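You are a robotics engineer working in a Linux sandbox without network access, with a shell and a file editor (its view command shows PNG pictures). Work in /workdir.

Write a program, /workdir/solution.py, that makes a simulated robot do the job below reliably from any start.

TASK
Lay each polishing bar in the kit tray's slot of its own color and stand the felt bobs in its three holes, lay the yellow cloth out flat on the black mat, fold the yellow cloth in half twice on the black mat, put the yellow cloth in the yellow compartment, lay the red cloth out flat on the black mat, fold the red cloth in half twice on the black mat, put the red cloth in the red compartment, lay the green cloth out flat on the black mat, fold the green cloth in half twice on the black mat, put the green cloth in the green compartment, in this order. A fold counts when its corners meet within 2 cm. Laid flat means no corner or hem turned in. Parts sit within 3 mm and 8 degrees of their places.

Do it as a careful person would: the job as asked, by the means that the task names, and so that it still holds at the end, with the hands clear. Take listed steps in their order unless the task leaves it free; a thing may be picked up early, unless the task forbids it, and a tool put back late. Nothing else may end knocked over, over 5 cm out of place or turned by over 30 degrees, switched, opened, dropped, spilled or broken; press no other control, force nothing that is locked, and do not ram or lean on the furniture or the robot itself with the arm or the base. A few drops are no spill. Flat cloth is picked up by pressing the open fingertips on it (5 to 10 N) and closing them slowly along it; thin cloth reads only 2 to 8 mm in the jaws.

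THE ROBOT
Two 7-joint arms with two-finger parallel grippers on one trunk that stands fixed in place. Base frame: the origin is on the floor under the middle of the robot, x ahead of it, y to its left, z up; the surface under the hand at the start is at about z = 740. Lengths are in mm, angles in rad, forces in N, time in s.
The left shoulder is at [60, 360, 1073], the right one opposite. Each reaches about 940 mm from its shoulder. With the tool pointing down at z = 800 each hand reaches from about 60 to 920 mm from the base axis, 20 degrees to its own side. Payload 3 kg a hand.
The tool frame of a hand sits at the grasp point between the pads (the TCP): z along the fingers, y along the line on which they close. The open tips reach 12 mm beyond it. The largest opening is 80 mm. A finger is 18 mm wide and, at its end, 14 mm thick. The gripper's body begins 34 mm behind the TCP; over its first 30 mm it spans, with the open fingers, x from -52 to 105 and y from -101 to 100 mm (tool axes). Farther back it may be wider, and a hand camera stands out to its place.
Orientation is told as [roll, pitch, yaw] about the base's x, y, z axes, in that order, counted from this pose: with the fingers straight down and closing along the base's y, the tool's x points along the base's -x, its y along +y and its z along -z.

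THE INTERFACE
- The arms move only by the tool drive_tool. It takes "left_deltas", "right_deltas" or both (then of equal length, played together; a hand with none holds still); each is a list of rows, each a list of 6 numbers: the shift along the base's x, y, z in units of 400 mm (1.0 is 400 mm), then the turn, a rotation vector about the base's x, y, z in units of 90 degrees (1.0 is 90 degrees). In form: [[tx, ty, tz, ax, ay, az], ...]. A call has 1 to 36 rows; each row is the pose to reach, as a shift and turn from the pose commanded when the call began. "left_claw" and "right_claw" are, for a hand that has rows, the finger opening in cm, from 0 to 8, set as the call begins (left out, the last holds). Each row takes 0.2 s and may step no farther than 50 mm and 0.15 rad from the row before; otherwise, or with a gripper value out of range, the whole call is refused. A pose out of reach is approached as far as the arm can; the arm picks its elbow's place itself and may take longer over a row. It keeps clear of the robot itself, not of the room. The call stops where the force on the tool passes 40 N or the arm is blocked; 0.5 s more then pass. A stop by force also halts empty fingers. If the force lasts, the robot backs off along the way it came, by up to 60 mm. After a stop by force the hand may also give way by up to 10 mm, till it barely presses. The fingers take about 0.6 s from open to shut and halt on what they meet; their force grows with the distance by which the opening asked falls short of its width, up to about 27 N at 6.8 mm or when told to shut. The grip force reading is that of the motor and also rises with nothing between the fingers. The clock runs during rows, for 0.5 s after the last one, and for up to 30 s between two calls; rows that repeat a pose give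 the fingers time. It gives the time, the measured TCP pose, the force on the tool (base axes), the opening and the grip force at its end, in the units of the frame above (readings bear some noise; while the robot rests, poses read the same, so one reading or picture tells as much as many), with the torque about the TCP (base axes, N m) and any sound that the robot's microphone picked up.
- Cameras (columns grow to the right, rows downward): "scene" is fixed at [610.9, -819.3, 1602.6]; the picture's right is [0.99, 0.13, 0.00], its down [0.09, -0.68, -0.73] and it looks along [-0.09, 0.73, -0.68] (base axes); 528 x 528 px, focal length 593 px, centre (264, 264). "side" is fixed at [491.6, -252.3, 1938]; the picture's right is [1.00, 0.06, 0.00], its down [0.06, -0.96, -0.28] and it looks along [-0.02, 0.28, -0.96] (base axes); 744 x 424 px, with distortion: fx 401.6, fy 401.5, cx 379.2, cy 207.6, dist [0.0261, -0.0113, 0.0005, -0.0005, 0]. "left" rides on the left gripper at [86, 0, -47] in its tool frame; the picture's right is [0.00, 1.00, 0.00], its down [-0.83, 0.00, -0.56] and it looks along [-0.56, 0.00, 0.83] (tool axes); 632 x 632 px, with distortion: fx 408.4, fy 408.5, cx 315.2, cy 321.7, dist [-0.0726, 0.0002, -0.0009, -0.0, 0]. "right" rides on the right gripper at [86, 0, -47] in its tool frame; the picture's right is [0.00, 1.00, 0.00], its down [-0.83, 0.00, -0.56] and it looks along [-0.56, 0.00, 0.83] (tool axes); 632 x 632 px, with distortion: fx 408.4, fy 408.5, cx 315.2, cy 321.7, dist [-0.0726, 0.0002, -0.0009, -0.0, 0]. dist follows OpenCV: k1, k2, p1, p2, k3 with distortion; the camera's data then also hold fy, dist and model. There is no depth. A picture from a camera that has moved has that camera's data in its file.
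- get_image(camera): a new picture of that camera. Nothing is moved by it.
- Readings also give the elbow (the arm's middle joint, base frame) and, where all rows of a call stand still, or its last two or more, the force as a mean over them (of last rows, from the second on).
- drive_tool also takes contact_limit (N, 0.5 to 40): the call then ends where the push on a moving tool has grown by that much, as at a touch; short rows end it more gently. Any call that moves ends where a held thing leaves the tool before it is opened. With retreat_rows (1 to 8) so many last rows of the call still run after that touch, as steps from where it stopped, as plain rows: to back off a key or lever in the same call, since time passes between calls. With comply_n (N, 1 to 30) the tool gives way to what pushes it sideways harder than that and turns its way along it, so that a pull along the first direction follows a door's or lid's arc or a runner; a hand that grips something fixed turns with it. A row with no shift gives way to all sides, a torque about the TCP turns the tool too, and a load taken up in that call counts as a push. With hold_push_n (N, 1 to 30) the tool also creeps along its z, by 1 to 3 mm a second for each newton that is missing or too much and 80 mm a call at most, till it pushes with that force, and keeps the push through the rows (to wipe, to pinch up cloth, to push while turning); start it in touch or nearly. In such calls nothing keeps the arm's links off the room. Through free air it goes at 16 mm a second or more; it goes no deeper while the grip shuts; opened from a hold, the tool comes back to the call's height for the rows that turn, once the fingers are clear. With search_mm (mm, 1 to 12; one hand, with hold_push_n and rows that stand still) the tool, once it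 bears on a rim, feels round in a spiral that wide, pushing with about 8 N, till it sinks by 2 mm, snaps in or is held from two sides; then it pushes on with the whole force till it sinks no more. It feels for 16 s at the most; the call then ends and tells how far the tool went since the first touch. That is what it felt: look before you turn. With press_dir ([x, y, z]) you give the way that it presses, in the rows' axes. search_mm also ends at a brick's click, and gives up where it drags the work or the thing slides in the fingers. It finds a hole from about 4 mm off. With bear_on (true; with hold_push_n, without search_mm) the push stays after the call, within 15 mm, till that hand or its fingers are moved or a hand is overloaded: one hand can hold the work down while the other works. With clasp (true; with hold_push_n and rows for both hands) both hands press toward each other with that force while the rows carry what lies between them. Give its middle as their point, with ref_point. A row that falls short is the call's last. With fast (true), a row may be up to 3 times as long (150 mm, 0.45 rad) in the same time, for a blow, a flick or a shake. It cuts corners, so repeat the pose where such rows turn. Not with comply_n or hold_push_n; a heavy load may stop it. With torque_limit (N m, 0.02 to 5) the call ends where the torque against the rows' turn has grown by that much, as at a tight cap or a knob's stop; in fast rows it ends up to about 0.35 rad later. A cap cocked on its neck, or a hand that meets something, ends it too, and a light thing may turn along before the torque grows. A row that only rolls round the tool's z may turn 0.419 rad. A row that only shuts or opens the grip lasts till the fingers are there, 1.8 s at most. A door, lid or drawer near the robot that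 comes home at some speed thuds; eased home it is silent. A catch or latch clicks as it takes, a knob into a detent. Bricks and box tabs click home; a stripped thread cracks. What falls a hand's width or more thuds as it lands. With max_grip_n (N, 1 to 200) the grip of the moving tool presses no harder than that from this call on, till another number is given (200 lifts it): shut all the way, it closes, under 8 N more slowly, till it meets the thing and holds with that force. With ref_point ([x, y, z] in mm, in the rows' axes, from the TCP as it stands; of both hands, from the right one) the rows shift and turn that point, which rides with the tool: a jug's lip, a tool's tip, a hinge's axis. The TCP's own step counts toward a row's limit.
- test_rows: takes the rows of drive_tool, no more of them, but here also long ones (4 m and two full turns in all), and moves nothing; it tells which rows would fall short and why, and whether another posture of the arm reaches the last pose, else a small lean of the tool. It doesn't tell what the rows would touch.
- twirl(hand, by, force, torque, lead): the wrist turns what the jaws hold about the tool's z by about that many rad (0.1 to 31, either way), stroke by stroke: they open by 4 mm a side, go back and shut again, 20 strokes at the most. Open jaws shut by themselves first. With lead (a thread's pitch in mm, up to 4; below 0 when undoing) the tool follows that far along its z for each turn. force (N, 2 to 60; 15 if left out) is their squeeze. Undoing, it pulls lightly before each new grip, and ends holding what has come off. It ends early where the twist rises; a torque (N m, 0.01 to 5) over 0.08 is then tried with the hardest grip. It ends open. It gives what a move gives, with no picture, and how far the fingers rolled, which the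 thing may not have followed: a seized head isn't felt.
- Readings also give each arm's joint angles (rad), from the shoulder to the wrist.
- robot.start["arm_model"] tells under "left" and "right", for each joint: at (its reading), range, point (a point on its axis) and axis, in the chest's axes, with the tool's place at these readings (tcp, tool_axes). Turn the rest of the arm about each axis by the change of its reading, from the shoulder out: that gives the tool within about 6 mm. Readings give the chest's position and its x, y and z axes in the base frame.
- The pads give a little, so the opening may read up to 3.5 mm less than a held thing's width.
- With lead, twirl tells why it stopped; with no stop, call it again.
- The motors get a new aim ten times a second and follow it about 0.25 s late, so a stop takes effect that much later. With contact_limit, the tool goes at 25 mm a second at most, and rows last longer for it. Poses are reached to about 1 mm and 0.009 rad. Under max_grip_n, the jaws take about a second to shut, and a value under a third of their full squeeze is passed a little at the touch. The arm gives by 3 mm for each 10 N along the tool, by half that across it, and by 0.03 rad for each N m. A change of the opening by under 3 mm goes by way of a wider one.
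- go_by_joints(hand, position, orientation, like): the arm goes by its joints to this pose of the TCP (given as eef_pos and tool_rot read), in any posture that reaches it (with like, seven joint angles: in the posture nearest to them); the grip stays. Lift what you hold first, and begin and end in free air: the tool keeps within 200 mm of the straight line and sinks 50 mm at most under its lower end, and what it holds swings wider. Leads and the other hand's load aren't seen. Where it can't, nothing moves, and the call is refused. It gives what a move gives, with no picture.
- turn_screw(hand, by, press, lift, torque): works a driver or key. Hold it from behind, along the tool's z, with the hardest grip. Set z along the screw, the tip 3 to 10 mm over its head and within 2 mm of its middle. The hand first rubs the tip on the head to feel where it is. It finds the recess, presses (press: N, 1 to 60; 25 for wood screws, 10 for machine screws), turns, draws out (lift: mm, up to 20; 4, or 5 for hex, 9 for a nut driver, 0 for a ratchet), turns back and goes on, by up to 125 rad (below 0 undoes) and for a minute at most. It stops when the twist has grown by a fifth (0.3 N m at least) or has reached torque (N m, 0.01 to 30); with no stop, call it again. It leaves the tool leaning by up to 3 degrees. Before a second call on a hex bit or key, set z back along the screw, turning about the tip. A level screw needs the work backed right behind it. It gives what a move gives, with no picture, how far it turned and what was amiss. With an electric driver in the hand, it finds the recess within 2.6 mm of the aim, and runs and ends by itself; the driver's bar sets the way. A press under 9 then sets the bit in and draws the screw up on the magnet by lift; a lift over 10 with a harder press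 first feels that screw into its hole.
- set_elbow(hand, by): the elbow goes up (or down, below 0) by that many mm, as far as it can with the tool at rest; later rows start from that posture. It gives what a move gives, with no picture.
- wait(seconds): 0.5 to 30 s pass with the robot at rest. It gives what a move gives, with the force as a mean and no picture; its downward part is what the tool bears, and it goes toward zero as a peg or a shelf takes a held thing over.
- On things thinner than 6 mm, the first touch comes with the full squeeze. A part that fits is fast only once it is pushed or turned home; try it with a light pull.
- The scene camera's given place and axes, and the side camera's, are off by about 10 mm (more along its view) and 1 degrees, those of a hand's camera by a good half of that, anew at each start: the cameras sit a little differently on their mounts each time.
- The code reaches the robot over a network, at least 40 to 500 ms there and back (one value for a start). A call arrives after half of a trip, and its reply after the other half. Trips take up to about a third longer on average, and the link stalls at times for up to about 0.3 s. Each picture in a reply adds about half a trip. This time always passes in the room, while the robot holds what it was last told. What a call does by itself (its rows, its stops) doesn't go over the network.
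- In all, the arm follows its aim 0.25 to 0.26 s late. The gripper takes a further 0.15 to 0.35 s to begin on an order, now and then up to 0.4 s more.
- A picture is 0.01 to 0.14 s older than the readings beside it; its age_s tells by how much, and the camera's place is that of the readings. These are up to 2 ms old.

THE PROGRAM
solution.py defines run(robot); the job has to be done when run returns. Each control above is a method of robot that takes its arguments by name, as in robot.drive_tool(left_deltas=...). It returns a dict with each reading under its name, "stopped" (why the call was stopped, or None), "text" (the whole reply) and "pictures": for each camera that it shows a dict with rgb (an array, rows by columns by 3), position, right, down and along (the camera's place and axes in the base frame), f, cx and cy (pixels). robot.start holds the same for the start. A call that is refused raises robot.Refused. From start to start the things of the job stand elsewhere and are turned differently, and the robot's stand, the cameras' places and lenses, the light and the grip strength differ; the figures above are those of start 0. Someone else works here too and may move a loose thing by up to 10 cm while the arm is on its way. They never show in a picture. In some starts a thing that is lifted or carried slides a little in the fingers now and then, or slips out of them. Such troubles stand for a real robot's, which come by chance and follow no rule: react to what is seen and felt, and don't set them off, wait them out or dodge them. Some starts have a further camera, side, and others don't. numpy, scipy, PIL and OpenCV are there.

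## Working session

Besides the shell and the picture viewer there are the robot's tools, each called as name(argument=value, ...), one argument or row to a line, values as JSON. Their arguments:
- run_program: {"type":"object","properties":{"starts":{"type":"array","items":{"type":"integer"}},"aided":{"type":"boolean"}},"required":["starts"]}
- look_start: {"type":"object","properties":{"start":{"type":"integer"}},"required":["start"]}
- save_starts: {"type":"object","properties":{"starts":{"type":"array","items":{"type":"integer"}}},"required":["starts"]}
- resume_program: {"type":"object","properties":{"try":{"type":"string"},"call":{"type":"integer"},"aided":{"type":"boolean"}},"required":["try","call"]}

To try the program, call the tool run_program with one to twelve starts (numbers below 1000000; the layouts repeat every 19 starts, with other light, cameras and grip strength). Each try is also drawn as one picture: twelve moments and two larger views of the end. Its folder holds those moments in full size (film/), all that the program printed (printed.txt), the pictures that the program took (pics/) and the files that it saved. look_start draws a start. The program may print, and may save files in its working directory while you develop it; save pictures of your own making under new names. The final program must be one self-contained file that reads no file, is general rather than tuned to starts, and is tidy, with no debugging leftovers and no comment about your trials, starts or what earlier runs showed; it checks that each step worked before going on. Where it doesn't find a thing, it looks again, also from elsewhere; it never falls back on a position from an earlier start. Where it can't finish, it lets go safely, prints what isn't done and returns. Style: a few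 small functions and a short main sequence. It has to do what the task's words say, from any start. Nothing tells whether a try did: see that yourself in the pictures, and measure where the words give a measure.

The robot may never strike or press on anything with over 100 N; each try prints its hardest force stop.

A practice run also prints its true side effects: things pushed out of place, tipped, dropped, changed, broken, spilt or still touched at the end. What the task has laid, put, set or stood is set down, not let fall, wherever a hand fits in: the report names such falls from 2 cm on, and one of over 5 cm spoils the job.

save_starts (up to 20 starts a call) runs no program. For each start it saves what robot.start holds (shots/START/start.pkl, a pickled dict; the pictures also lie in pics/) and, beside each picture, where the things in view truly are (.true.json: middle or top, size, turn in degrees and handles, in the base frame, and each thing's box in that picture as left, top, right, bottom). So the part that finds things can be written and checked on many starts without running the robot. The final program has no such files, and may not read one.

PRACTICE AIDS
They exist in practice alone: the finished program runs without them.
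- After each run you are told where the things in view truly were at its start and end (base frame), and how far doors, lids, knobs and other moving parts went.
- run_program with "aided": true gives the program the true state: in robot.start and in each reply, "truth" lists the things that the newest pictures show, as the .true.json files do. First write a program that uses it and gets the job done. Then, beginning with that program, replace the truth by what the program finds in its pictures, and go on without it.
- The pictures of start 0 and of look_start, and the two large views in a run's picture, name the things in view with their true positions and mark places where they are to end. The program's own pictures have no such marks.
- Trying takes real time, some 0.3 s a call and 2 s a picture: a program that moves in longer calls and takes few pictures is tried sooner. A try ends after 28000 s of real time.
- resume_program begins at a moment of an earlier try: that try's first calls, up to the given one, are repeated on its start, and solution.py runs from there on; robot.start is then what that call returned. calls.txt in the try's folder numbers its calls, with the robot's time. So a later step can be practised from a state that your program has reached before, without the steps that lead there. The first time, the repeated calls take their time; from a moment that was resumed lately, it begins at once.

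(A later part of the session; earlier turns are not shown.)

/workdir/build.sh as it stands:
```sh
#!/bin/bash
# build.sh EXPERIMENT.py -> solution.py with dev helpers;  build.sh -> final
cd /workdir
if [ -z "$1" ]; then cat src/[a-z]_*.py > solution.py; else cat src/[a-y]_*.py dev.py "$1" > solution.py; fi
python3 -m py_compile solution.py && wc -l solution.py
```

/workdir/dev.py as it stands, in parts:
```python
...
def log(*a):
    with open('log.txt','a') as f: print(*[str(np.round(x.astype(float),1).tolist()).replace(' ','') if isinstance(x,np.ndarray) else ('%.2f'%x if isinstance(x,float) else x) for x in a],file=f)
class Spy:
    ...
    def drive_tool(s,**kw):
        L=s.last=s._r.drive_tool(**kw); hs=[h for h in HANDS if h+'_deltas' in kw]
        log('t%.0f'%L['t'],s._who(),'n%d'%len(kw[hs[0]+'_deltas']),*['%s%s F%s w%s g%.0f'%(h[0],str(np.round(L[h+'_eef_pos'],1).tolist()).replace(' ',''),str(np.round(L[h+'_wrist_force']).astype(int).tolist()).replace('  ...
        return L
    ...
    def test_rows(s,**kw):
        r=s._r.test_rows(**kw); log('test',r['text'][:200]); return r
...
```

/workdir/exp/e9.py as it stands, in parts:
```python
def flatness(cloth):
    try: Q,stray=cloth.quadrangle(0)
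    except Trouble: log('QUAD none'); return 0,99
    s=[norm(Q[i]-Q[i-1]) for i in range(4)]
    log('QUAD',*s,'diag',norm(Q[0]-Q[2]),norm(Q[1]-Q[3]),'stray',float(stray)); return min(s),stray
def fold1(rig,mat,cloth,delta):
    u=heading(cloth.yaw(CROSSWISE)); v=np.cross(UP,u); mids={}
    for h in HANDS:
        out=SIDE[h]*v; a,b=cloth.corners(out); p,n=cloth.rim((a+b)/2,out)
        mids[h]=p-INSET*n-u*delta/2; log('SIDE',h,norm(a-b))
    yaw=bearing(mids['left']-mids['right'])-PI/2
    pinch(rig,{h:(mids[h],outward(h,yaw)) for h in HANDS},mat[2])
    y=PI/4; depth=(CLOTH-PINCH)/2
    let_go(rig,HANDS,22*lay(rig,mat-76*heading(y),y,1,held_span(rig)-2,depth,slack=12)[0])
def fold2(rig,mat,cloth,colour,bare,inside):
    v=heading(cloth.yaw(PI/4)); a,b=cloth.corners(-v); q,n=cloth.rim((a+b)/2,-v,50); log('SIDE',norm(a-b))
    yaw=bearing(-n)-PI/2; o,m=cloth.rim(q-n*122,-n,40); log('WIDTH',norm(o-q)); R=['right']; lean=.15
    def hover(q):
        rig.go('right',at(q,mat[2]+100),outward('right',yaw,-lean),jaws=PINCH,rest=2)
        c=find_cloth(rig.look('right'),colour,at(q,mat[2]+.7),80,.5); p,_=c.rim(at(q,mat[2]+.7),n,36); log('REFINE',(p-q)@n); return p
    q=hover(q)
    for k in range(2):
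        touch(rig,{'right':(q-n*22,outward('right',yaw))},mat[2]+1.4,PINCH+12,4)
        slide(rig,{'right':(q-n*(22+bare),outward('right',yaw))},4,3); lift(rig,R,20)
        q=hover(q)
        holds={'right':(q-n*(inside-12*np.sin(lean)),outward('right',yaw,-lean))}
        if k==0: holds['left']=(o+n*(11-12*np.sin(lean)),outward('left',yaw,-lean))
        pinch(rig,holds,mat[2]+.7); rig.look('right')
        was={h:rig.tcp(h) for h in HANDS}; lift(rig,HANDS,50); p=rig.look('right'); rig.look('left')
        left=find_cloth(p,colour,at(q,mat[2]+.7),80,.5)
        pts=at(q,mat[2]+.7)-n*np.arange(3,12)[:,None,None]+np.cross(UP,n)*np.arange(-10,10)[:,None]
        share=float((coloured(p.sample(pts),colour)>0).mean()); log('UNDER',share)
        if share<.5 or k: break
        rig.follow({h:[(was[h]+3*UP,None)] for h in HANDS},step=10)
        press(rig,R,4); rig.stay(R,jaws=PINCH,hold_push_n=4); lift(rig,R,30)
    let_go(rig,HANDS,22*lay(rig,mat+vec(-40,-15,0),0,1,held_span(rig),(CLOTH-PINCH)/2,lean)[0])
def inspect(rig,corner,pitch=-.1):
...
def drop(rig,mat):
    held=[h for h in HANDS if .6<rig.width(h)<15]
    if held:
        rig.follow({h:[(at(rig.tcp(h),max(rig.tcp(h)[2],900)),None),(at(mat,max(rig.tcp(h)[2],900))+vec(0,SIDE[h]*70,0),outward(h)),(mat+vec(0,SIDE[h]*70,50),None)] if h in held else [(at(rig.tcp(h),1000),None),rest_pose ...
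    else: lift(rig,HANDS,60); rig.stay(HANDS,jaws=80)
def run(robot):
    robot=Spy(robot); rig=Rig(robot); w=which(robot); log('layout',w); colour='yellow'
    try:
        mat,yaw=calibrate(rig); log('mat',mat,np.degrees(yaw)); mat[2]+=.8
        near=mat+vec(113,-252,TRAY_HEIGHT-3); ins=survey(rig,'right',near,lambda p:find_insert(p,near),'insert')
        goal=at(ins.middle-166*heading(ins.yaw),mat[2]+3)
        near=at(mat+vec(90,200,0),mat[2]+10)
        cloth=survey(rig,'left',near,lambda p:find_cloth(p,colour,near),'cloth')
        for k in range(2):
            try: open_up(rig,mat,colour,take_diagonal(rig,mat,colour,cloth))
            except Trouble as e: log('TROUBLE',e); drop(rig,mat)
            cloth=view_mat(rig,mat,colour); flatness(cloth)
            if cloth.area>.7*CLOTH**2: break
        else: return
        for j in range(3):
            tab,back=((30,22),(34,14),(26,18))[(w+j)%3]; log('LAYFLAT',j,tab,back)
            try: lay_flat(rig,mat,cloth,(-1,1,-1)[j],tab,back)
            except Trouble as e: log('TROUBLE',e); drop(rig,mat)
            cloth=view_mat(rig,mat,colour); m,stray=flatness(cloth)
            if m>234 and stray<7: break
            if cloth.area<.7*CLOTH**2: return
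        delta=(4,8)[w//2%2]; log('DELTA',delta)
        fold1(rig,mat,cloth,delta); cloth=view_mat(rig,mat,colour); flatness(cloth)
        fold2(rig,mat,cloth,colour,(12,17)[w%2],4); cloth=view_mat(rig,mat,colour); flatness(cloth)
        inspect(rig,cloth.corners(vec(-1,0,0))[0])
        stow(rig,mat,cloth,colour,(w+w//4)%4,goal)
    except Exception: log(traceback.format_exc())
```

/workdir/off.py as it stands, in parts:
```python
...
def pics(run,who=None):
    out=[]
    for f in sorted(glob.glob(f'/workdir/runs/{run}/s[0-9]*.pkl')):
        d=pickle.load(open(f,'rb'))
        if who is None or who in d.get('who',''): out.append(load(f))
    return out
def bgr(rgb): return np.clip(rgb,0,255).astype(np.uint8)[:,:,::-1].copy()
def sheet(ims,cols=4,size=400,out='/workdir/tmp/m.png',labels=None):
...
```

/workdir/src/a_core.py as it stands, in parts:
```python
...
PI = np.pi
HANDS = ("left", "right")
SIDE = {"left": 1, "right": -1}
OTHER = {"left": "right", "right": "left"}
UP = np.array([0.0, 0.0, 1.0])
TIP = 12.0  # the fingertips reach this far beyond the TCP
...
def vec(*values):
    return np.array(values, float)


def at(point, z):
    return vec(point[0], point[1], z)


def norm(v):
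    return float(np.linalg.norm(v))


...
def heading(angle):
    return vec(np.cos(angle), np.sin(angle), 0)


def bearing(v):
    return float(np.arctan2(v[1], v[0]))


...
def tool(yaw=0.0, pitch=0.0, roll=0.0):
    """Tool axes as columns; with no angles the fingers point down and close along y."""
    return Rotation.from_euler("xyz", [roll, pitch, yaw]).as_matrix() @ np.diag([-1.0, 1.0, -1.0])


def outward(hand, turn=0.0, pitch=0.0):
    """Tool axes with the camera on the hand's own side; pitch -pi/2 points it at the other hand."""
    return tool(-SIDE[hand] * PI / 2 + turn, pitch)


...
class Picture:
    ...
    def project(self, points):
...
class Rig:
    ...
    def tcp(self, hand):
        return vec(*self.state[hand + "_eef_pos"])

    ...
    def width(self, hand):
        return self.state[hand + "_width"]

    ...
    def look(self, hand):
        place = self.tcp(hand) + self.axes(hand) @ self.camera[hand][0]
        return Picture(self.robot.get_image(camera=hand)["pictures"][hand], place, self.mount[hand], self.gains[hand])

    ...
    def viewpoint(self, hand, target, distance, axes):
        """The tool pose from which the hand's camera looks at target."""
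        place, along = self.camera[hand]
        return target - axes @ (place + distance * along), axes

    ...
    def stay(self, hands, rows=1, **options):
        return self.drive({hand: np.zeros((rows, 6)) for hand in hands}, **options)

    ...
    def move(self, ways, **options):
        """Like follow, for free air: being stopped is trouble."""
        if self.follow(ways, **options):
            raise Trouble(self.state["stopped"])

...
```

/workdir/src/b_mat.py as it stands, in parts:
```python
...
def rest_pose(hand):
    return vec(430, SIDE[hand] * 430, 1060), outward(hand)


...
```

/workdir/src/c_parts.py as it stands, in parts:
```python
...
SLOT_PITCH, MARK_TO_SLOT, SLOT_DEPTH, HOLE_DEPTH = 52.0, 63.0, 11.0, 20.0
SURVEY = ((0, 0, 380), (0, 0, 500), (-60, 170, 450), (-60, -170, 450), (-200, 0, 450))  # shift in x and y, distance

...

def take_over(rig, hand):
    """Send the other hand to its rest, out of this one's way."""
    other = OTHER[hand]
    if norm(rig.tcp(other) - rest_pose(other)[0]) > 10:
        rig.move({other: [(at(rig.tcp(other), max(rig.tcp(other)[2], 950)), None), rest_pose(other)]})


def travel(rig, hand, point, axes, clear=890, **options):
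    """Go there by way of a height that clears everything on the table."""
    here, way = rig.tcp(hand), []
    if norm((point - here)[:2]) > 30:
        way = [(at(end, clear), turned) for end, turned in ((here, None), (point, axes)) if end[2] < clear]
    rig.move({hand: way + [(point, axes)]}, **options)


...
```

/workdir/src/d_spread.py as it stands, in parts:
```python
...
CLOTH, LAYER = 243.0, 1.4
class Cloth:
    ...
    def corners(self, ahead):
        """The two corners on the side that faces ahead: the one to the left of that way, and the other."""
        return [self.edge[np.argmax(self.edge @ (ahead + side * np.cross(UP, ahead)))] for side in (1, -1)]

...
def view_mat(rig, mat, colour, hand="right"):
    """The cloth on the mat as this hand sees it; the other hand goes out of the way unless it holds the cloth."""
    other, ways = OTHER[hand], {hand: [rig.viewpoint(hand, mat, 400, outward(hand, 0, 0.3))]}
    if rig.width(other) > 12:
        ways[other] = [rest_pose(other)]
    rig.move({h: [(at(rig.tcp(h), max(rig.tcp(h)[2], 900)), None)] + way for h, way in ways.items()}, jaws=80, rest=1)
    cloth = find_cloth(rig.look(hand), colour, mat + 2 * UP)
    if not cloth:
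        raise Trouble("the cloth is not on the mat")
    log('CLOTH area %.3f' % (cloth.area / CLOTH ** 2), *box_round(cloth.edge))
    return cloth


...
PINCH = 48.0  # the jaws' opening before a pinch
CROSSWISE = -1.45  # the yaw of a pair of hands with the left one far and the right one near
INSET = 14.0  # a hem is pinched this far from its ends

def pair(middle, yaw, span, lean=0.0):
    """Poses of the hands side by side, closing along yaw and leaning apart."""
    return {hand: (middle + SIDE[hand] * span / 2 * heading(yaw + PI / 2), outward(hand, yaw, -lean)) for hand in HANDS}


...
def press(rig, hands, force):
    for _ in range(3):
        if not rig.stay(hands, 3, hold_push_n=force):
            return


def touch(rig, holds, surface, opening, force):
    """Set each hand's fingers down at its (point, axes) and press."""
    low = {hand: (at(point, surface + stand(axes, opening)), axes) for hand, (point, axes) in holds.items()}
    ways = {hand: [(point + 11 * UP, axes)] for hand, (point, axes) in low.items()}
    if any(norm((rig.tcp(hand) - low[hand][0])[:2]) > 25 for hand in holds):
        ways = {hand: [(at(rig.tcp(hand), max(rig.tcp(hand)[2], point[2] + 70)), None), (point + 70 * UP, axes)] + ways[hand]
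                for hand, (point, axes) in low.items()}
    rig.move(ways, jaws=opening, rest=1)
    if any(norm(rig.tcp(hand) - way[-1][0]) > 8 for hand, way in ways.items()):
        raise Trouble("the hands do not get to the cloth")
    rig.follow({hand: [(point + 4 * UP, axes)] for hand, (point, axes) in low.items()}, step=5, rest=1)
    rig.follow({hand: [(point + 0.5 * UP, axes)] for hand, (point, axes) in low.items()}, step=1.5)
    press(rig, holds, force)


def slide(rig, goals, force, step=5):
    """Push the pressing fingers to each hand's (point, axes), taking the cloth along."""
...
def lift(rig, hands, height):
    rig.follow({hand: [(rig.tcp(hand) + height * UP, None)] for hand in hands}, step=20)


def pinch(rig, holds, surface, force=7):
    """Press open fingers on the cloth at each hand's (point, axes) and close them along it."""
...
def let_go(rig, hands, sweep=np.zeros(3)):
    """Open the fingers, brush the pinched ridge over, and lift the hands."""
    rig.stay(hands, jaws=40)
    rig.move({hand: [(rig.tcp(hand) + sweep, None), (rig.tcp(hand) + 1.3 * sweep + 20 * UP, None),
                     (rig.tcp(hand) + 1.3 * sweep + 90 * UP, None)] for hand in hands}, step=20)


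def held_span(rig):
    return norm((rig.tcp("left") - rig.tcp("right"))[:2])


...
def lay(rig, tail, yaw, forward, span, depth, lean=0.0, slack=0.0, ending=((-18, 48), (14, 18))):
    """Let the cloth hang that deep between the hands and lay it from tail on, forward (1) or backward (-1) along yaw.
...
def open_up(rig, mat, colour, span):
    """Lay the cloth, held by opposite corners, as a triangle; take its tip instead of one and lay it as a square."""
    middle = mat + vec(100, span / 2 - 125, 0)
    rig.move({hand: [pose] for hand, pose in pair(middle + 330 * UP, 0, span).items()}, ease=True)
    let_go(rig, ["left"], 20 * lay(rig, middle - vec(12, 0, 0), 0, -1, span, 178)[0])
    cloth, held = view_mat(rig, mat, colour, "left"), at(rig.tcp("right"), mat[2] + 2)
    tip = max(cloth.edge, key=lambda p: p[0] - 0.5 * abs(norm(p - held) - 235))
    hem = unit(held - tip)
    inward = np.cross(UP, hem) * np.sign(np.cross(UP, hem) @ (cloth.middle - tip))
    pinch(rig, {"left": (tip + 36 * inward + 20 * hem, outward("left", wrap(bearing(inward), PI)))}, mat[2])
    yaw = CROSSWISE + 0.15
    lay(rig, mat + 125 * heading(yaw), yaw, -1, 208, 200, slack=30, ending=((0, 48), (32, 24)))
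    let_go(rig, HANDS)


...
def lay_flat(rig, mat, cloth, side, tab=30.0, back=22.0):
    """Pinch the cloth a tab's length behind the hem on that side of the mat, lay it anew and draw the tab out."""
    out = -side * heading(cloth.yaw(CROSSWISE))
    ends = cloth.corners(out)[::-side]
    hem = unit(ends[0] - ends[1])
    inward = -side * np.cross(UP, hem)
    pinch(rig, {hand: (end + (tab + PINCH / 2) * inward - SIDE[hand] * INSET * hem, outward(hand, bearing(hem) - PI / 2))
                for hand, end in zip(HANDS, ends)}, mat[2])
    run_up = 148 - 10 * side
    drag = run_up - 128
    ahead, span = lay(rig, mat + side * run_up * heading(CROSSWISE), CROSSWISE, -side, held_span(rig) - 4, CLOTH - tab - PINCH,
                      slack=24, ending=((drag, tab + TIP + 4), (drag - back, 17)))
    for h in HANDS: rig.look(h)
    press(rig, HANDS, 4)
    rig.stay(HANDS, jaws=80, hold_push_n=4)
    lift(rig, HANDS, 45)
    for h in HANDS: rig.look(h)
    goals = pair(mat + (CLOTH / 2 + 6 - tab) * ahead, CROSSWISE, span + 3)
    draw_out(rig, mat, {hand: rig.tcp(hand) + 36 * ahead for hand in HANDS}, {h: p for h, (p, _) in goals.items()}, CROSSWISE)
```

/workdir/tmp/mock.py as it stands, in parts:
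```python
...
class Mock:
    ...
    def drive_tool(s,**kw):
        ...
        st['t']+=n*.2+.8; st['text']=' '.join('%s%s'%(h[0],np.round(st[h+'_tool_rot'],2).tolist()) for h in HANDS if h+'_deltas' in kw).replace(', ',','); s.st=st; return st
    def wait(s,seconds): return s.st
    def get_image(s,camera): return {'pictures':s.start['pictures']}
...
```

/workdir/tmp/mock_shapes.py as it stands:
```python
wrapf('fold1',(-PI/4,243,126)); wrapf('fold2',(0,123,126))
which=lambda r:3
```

```bash
cd /workdir && python3 - <<'EOF'
s=open('src/d_spread.py').read()
a=s.index('    yaw = CROSSWISE + 0.15')
s=s[:a]+'''    lay(rig, mat + vec(143, -10, 0), 0, -1, 208, 200, slack=30, ending=((0, 48), (18, 24)))
    let_go(rig, HANDS)


def far_hem(cloth, back):
    """Where the hands hold the far hem, that far behind it, and their yaw."""
    ends = cloth.corners(heading(cloth.yaw(0)))
    yaw = bearing(ends[0] - ends[1]) - PI / 2
    return {hand: end - back * heading(yaw) - SIDE[hand] * INSET * heading(yaw + PI / 2) for hand, end in zip(HANDS, ends)}, yaw


def draw_out(rig, mat, points, goals):
    """Press each hand's shut fingers on the cloth at its point and draw it to its goal."""
    touch(rig, {hand: (point, outward(hand, SKEW)) for hand, point in points.items()}, mat[2], 4, 4)
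    slide(rig, goals, 4)
    lift(rig, points, 40)


def lay_flat(rig, mat, cloth, tab=30.0, back=22.0):
    """Pinch the cloth a tab's length behind its far hem, lay it anew, undo the pinch and draw the tab out."""
    points, yaw = far_hem(cloth, tab + PINCH / 2)
    pinch(rig, {hand: (point, outward(hand, yaw)) for hand, point in points.items()}, mat[2])
    middle, ahead = mat + vec(10, -10, 0), heading(SKEW)
    run_up = min(160, middle[0] - 308)
    drag = run_up - CLOTH / 2 - 10
    _, span = lay(rig, middle - run_up * ahead, SKEW, 1, held_span(rig) - 4, CLOTH - tab - PINCH,
                  slack=24, ending=((drag, tab + TIP + 4), (drag - back, 17)))
    for h in HANDS: rig.look(h)
    press(rig, HANDS, 4)
    rig.stay(HANDS, jaws=80, hold_push_n=4)
    lift(rig, HANDS, 45)
    for h in HANDS: rig.look(h)
    draw_out(rig, mat, {hand: rig.tcp(hand) + 36 * ahead for hand in HANDS}, pair(middle + (CLOTH / 2 - tab) * ahead, SKEW, span + 3))
'''
s=s.replace('''CROSSWISE = -1.45  # the yaw of a pair of hands with the left one far and the right one near''','''SKEW = 0.1  # a flat cloth is turned this far, so that the arms pass each other when they hold it crosswise''')
s=s.replace('''    if any(norm((rig.tcp(hand) - low[hand][0])[:2]) > 25 for hand in holds):
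        ways = {hand: [(at(rig.tcp(hand), max(rig.tcp(hand)[2], point[2] + 70)), None), (point + 70 * UP, axes)] + ways[hand]
                for hand, (point, axes) in low.items()}
''','''    for hand in sorted(holds, reverse=True):
        point, axes = low[hand]
        if norm((rig.tcp(hand) - point)[:2]) > 50:
            travel(rig, hand, point + 70 * UP, axes, point[2] + 70, jaws=opening)
        elif abs(rig.width(hand) - opening) > 20:
            rig.stay([hand], jaws=opening)
''')
s=s.replace('''    other, ways = OTHER[hand], {hand: [rig.viewpoint(hand, mat, 400, outward(hand, 0, 0.3))]}
    if rig.width(other) > 12:
        ways[other] = [rest_pose(other)]
    rig.move({h: [(at(rig.tcp(h), max(rig.tcp(h)[2], 900)), None)] + way for h, way in ways.items()}, jaws=80, rest=1)
''','''    if hand == "right":
        take_over(rig, hand)
    travel(rig, hand, *rig.viewpoint(hand, mat, 400, outward(hand, 0, 0.3)), jaws=80, rest=1)
''')
s=s.replace('''as this hand sees it; the other hand goes out of the way unless it holds the cloth."""''','''as this hand sees it."""''')
open('src/d_spread.py','w').write(s)
s=open('src/c_parts.py').read()
a=s.index('def take_over'); b=s.index('def travel')
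s=s[:a]+'''def park(rig, hand):
    """Send a hand to its rest and untwist its arm."""
    point, axes = rest_pose(hand)
    if norm(rig.tcp(hand) - point) > 10:
        rig.move({hand: [(at(rig.tcp(hand), max(rig.tcp(hand)[2], 900)), None), (point, axes)]})
    if np.abs(rig.state[hand + "_joint angles"] - REST_JOINTS).max() > 0.7:
        log('UNTWIST', hand, np.array(rig.state[hand + "_joint angles"]))
        try:
            rig.state = rig.robot.go_by_joints(hand=hand, position=point.tolist(), orientation=[0, 0, -SIDE[hand] * PI / 2],
                                               like=REST_JOINTS.tolist())
            log('UNTWISTED', np.array(rig.state[hand + "_joint angles"]), rig.state['t'])
        except rig.robot.Refused as e:
            log('REFUSED', e)


def take_over(rig, hand):
    """Send the other hand out of this one's way."""
    park(rig, OTHER[hand])


'''+s[b:]
s=s.replace('''SURVEY = (''','''REST_JOINTS = vec(-0.1, -0.5, 0, 2.6, 0, 1.1, -1.7)
SURVEY = (''')
open('src/c_parts.py','w').write(s)
s=open('exp/e9.py').read()
s=s.replace("cloth.yaw(CROSSWISE)","cloth.yaw(-PI/2)")
s=s.replace("mids[h]=p-INSET*n-u","mids[h]=p-(INSET-1)*n-u").replace("pinch(rig,{h:(mids[h],outward(h,yaw)) for h in HANDS},mat[2])","pinch(rig,{h:(mids[h],outward(h,yaw,-.1)) for h in HANDS},mat[2])")
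s=s.replace("held_span(rig)-2,depth,slack=12)","held_span(rig)-2,depth,.1,slack=12)")
a=s.index("        for j in range(3):"); b=s.index("        delta=")
s=s[:a]+'''        park(rig,'right')
        for j in range(4):
            tab,back=((30,22),(34,14),(26,18))[(w+j//2)%3]; log('LAYFLAT',j,tab,back)
            try:
                if j%2==0: lay_flat(rig,mat,cloth,tab,back)
                elif m<234:
                    P,y=far_hem(cloth,22); ends=cloth.corners(-heading(y))
                    draw_out(rig,mat,P,{h:(P[h]+heading(y)*max(CLOTH-22+8-(P[h]-e)@heading(y),8),outward(h,SKEW)) for h,e in zip(HANDS,ends)})
                else: continue
            except Trouble as e: log('TROUBLE',e); drop(rig,mat)
            cloth=view_mat(rig,mat,colour); m,stray=flatness(cloth)
            if m>234 and stray<8: break
            if cloth.area<.7*CLOTH**2: return
'''+s[b:]
open('exp/e9.py','w').write(s)
s=open('dev.py').read()
s=s.replace('''        L=s.last=s._r.drive_tool(**kw);''','''        if 'left_deltas' in kw and 'right_deltas' in kw and len(kw['left_deltas'])>8 and hasattr(s._r,'test_rows'):
            r=s._r.test_rows(left_deltas=kw['left_deltas'],right_deltas=kw['right_deltas']); s.k=getattr(s,'k',0)+1
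            if s.k==1 or 'short by' in r['text']: log('test',list(r)[:5],r['text'][:300].replace('\\n','|'))
        L=s.last=s._r.drive_tool(**kw);''')
open('dev.py','w').write(s)
EOF
./build.sh exp/e9.py && ./py tmp/mock.py 2>/dev/null; cut -c1-200 /tmp/mock/log.txt | sed 's/F\[[^]]*\]//g' | awk '/open_up\/view_mat/{f=1} f' | grep -E "hang|lay |travel|slide|Error|Trace|TROUB|park" | head -50; tail -2 /tmp/mock/log.txt
```

```text
978 solution.py
AttributeError: 'Mock' object has no attribute 'go_by_joints'
```

```bash
cd /workdir && python3 - <<'EOF'
s=open('tmp/mock.py').read()
s=s.replace("    def wait(s,seconds)","    def go_by_joints(s,hand,position,orientation,like): s.st=dict(s.st); s.st[hand+'_joint angles']=like; return s.st\n    def wait(s,seconds)")
open('tmp/mock.py','w').write(s)
EOF
./py tmp/mock.py 2>/dev/null; cut -c1-200 /tmp/mock/log.txt | sed 's/F\[[^]]*\]//g' | awk '/open_up\/view_mat/{f=1} f' | grep -E "hang|lay |travel|slide|Error|Trace|TROUB|park" | head -50; tail -2 /tmp/mock/log.txt
```

```text
t62 open_up/view_mat/travel n8 l[480.7,179.7,1056.0]  w80.0 g0  l[0.0,0.3,-1.57]
t65 open_up/pinch/touch/travel n11 l[589.2,57.4,825.2]  w48.0 g0  l[0.0,0.0,-3.07]
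t77 open_up/lay/hang n27 l[638.0,224.0,1018.2]  w2.0 g0 r[638.0,16.0,1018.2]  w2.0 g0  l[0.0,0.0,-1.57] r[0.0,0.0,1.57]
t86 open_up/lay n22 l[405.0,237.5,767.2]  w2.0 g0 r[405.0,2.5,767.2]  w2.0 g0  l[0.0,0.0,-1.57] r[0.0,0.0,1.57]
t91 view_mat/take_over/park n7 l[430.0,430.0,1060.0]  w40.0 g0  l[0.0,0.0,-1.57]
t94 view_mat/travel n7 r[478.9,81.8,1055.5]  w80.0 g0  r[0.0,0.3,1.57]
t97 park n12 r[430.0,-430.0,1060.0]  w80.0 g0  r[0.0,0.0,1.57]
t100 lay_flat/pinch/touch/travel n12 r[556.5,30.9,825.2]  w48.0 g0  r[0.0,0.0,1.67]
t102 lay_flat/pinch/touch/travel n8 l[535.4,242.3,825.2]  w48.0 g0  l[0.0,0.0,-1.47]
t113 lay_flat/lay/hang n18 l[305.5,206.3,983.2]  w2.0 g0 r[326.3,-1.2,983.2]  w2.0 g0  l[0.0,0.0,-1.47] r[0.0,0.0,1.67]
t122 lay_flat/lay n21 l[490.0,235.3,760.2]  w2.0 g0 r[512.9,7.0,760.2]  w2.0 g0  l[0.0,0.0,-1.47] r[0.0,0.0,1.67]
t136 lay_flat/draw_out/slide n9 l[569.4,244.8,755.7]  w4.0 g0 T[0,-2] r[592.6,13.5,755.7]  w4.0 g0 T[1,0]  l[0.0,0.0,-1.47] r[0.0,0.0,1.67]
t139 view_mat/take_over/park n9 l[430.0,430.0,1060.0]  w4.0 g0  l[0.0,0.0,-1.57]
t142 view_mat/travel n8 r[478.9,81.8,1055.5]  w80.0 g0  r[0.0,0.3,1.57]
t145 fold1/pinch/touch/travel n11 r[372.1,123.2,826.0]  w48.0 g0  r[-0.0,-0.1,0.1]
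t148 fold1/pinch/touch/travel n11 l[587.1,144.7,826.0]  w48.0 g0  l[0.0,-0.1,-3.04]
t160 fold1/lay/hang n25 l[340.0,141.3,915.7]  w2.0 g0 r[491.3,-10.0,915.7]  w2.0 g0  l[0.0,-0.1,-0.79] r[0.0,-0.1,2.36]
t166 fold1/lay n15 l[426.3,233.9,761.2]  w2.0 g0 r[583.9,76.3,761.2]  w2.0 g0  l[0.0,-0.1,-0.79] r[0.0,-0.1,2.36]
t171 view_mat/take_over/park n7 l[430.0,430.0,1060.0]  w40.0 g0  l[0.0,0.0,-1.57]
t174 view_mat/travel n9 r[478.9,81.8,1055.5]  w80.0 g0  r[0.0,0.3,1.57]
t184 fold2/slide n6 r[463.1,113.1,757.1]  w60.0 g0 T[1,-1]  r[0.0,0.0,0.79]
t189 fold2/pinch/touch/travel n9 l[518.0,168.0,827.1]  w48.0 g0  l[0.0,-0.15,-2.36]
t201 fold2/lay/hang n13 l[425.0,172.2,915.7]  w2.0 g0 r[425.0,57.8,915.7]  w2.0 g0  l[0.0,-0.15,-1.57] r[0.0,-0.15,1.57]
t205 fold2/lay n15 l[551.5,172.2,761.2]  w2.0 g0 r[551.5,57.8,761.2]  w2.0 g0  l[0.0,-0.15,-1.57] r[0.0,-0.15,1.57]
t210 view_mat/take_over/park n9 l[430.0,430.0,1060.0]  w40.0 g0  l[0.0,0.0,-1.57]
t212 view_mat/travel n7 r[478.9,81.8,1055.5]  w80.0 g0  r[-0.0,0.3,1.57]
t217 stow/touch/travel n6 r[523.0,130.0,829.0]  w44.0 g0  r[0.08,0.0,1.57]
t235 stow/view_mat/travel n7 r[478.9,81.8,1055.5]  w80.0 g0  r[0.0,0.3,1.57]
t237 stow/touch/travel n6 r[523.0,130.0,829.6]  w44.0 g0  r[0.1,0.0,1.57]
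t271 stow n4 r[426.2,-111.6,924.4] F[0,0,0] w80.0 g0  r[-0.0,0.4,1.57]
  pic 30 right stow
```

```bash
cd /workdir && cat > tmp/r3.py <<'EOF'
from off import *
P=[p for p in pics('016_start8') if p.d['cam']=='left' and ('stow' in p.d['who'] or 'open_up' in p.d['who'])]
ims=[]
for p in [P[0],P[1],P[3],P[-1]]:
    st=p.d['state']; T=vec(*st['right_eef_pos']); A=tool(*st['right_tool_rot'][::-1])
    al=vec(-.56,0,.83); dn=vec(-.83,0,-.56); rt=vec(0,1,0); c=vec(86,0,-47)
    B=np.array([c+a*al+b*dn+d*rt for a in(0,-23) for b in(-21,21) for d in(-21,21)])
    q=p.project(T+B@A.T); m=p.project(T+A@vec(60,0,-40)); S=3
    im=cv2.resize(bgr(p.rgb*1.6),None,fx=S,fy=S,interpolation=cv2.INTER_CUBIC)
    for i,j in combinations(range(8),2):
        if bin(i^j).count('1')==1: cv2.line(im,tuple((q[i]*S+1).astype(int).tolist()),tuple((q[j]*S+1).astype(int).tolist()),(0,255,0),1)
    im=cv2.copyMakeBorder(im,400,400,400,400,0); x,y=(m*S+400).astype(int); ims.append(im[y-330:y+330,x-330:x+330])
sheet(ims,4,480)
EOF
./py tmp/r3.py
```

```text
(no output)
```

View /workdir/tmp/m.png

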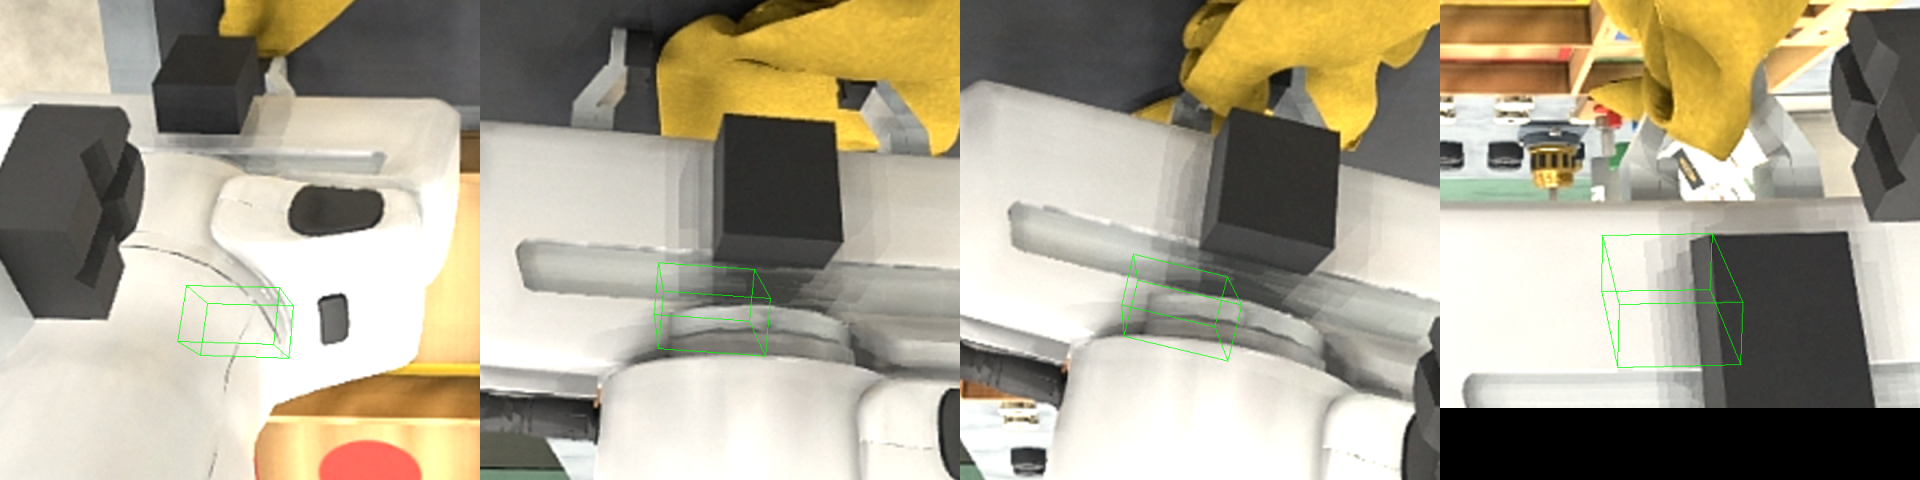

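```bash
cd /workdir && python3 - <<'EOF'
s=open('src/d_spread.py').read()
s=s.replace("INSET = 14.0","TUCK = -0.06  # this lean keeps the right hand's camera above the filled tray\nINSET = 14.0")
s=s.replace("(point, outward(hand, SKEW)) for","(point, outward(hand, SKEW, -TUCK)) for")
s=s.replace("(point, outward(hand, yaw)) for hand, point in points.items()}, mat[2])\n    middle","(point, outward(hand, yaw, -TUCK)) for hand, point in points.items()}, mat[2])\n    middle")
s=s.replace("CLOTH - tab - PINCH,\n","CLOTH - tab - PINCH, TUCK,\n").replace("SKEW, span + 3))","SKEW, span + 3, TUCK))")
open('src/d_spread.py','w').write(s)
s=open('exp/e9.py').read()
s=s.replace("outward(h,SKEW))","outward(h,SKEW,-TUCK))").replace("mat+vec(-40,-15,0)","mat+vec(-40,15,0)")
open('exp/e9.py','w').write(s)
EOF
./build.sh exp/e9.py && ./py tmp/mock.py 2>/dev/null; tail -2 /tmp/mock/log.txt | cut -c1-200
```

```text
979 solution.py
t271 stow n4 r[426.2,-111.6,924.4] F[0,0,0] w80.0 g0  r[-0.0,0.4,1.57]
  pic 30 right stow
```

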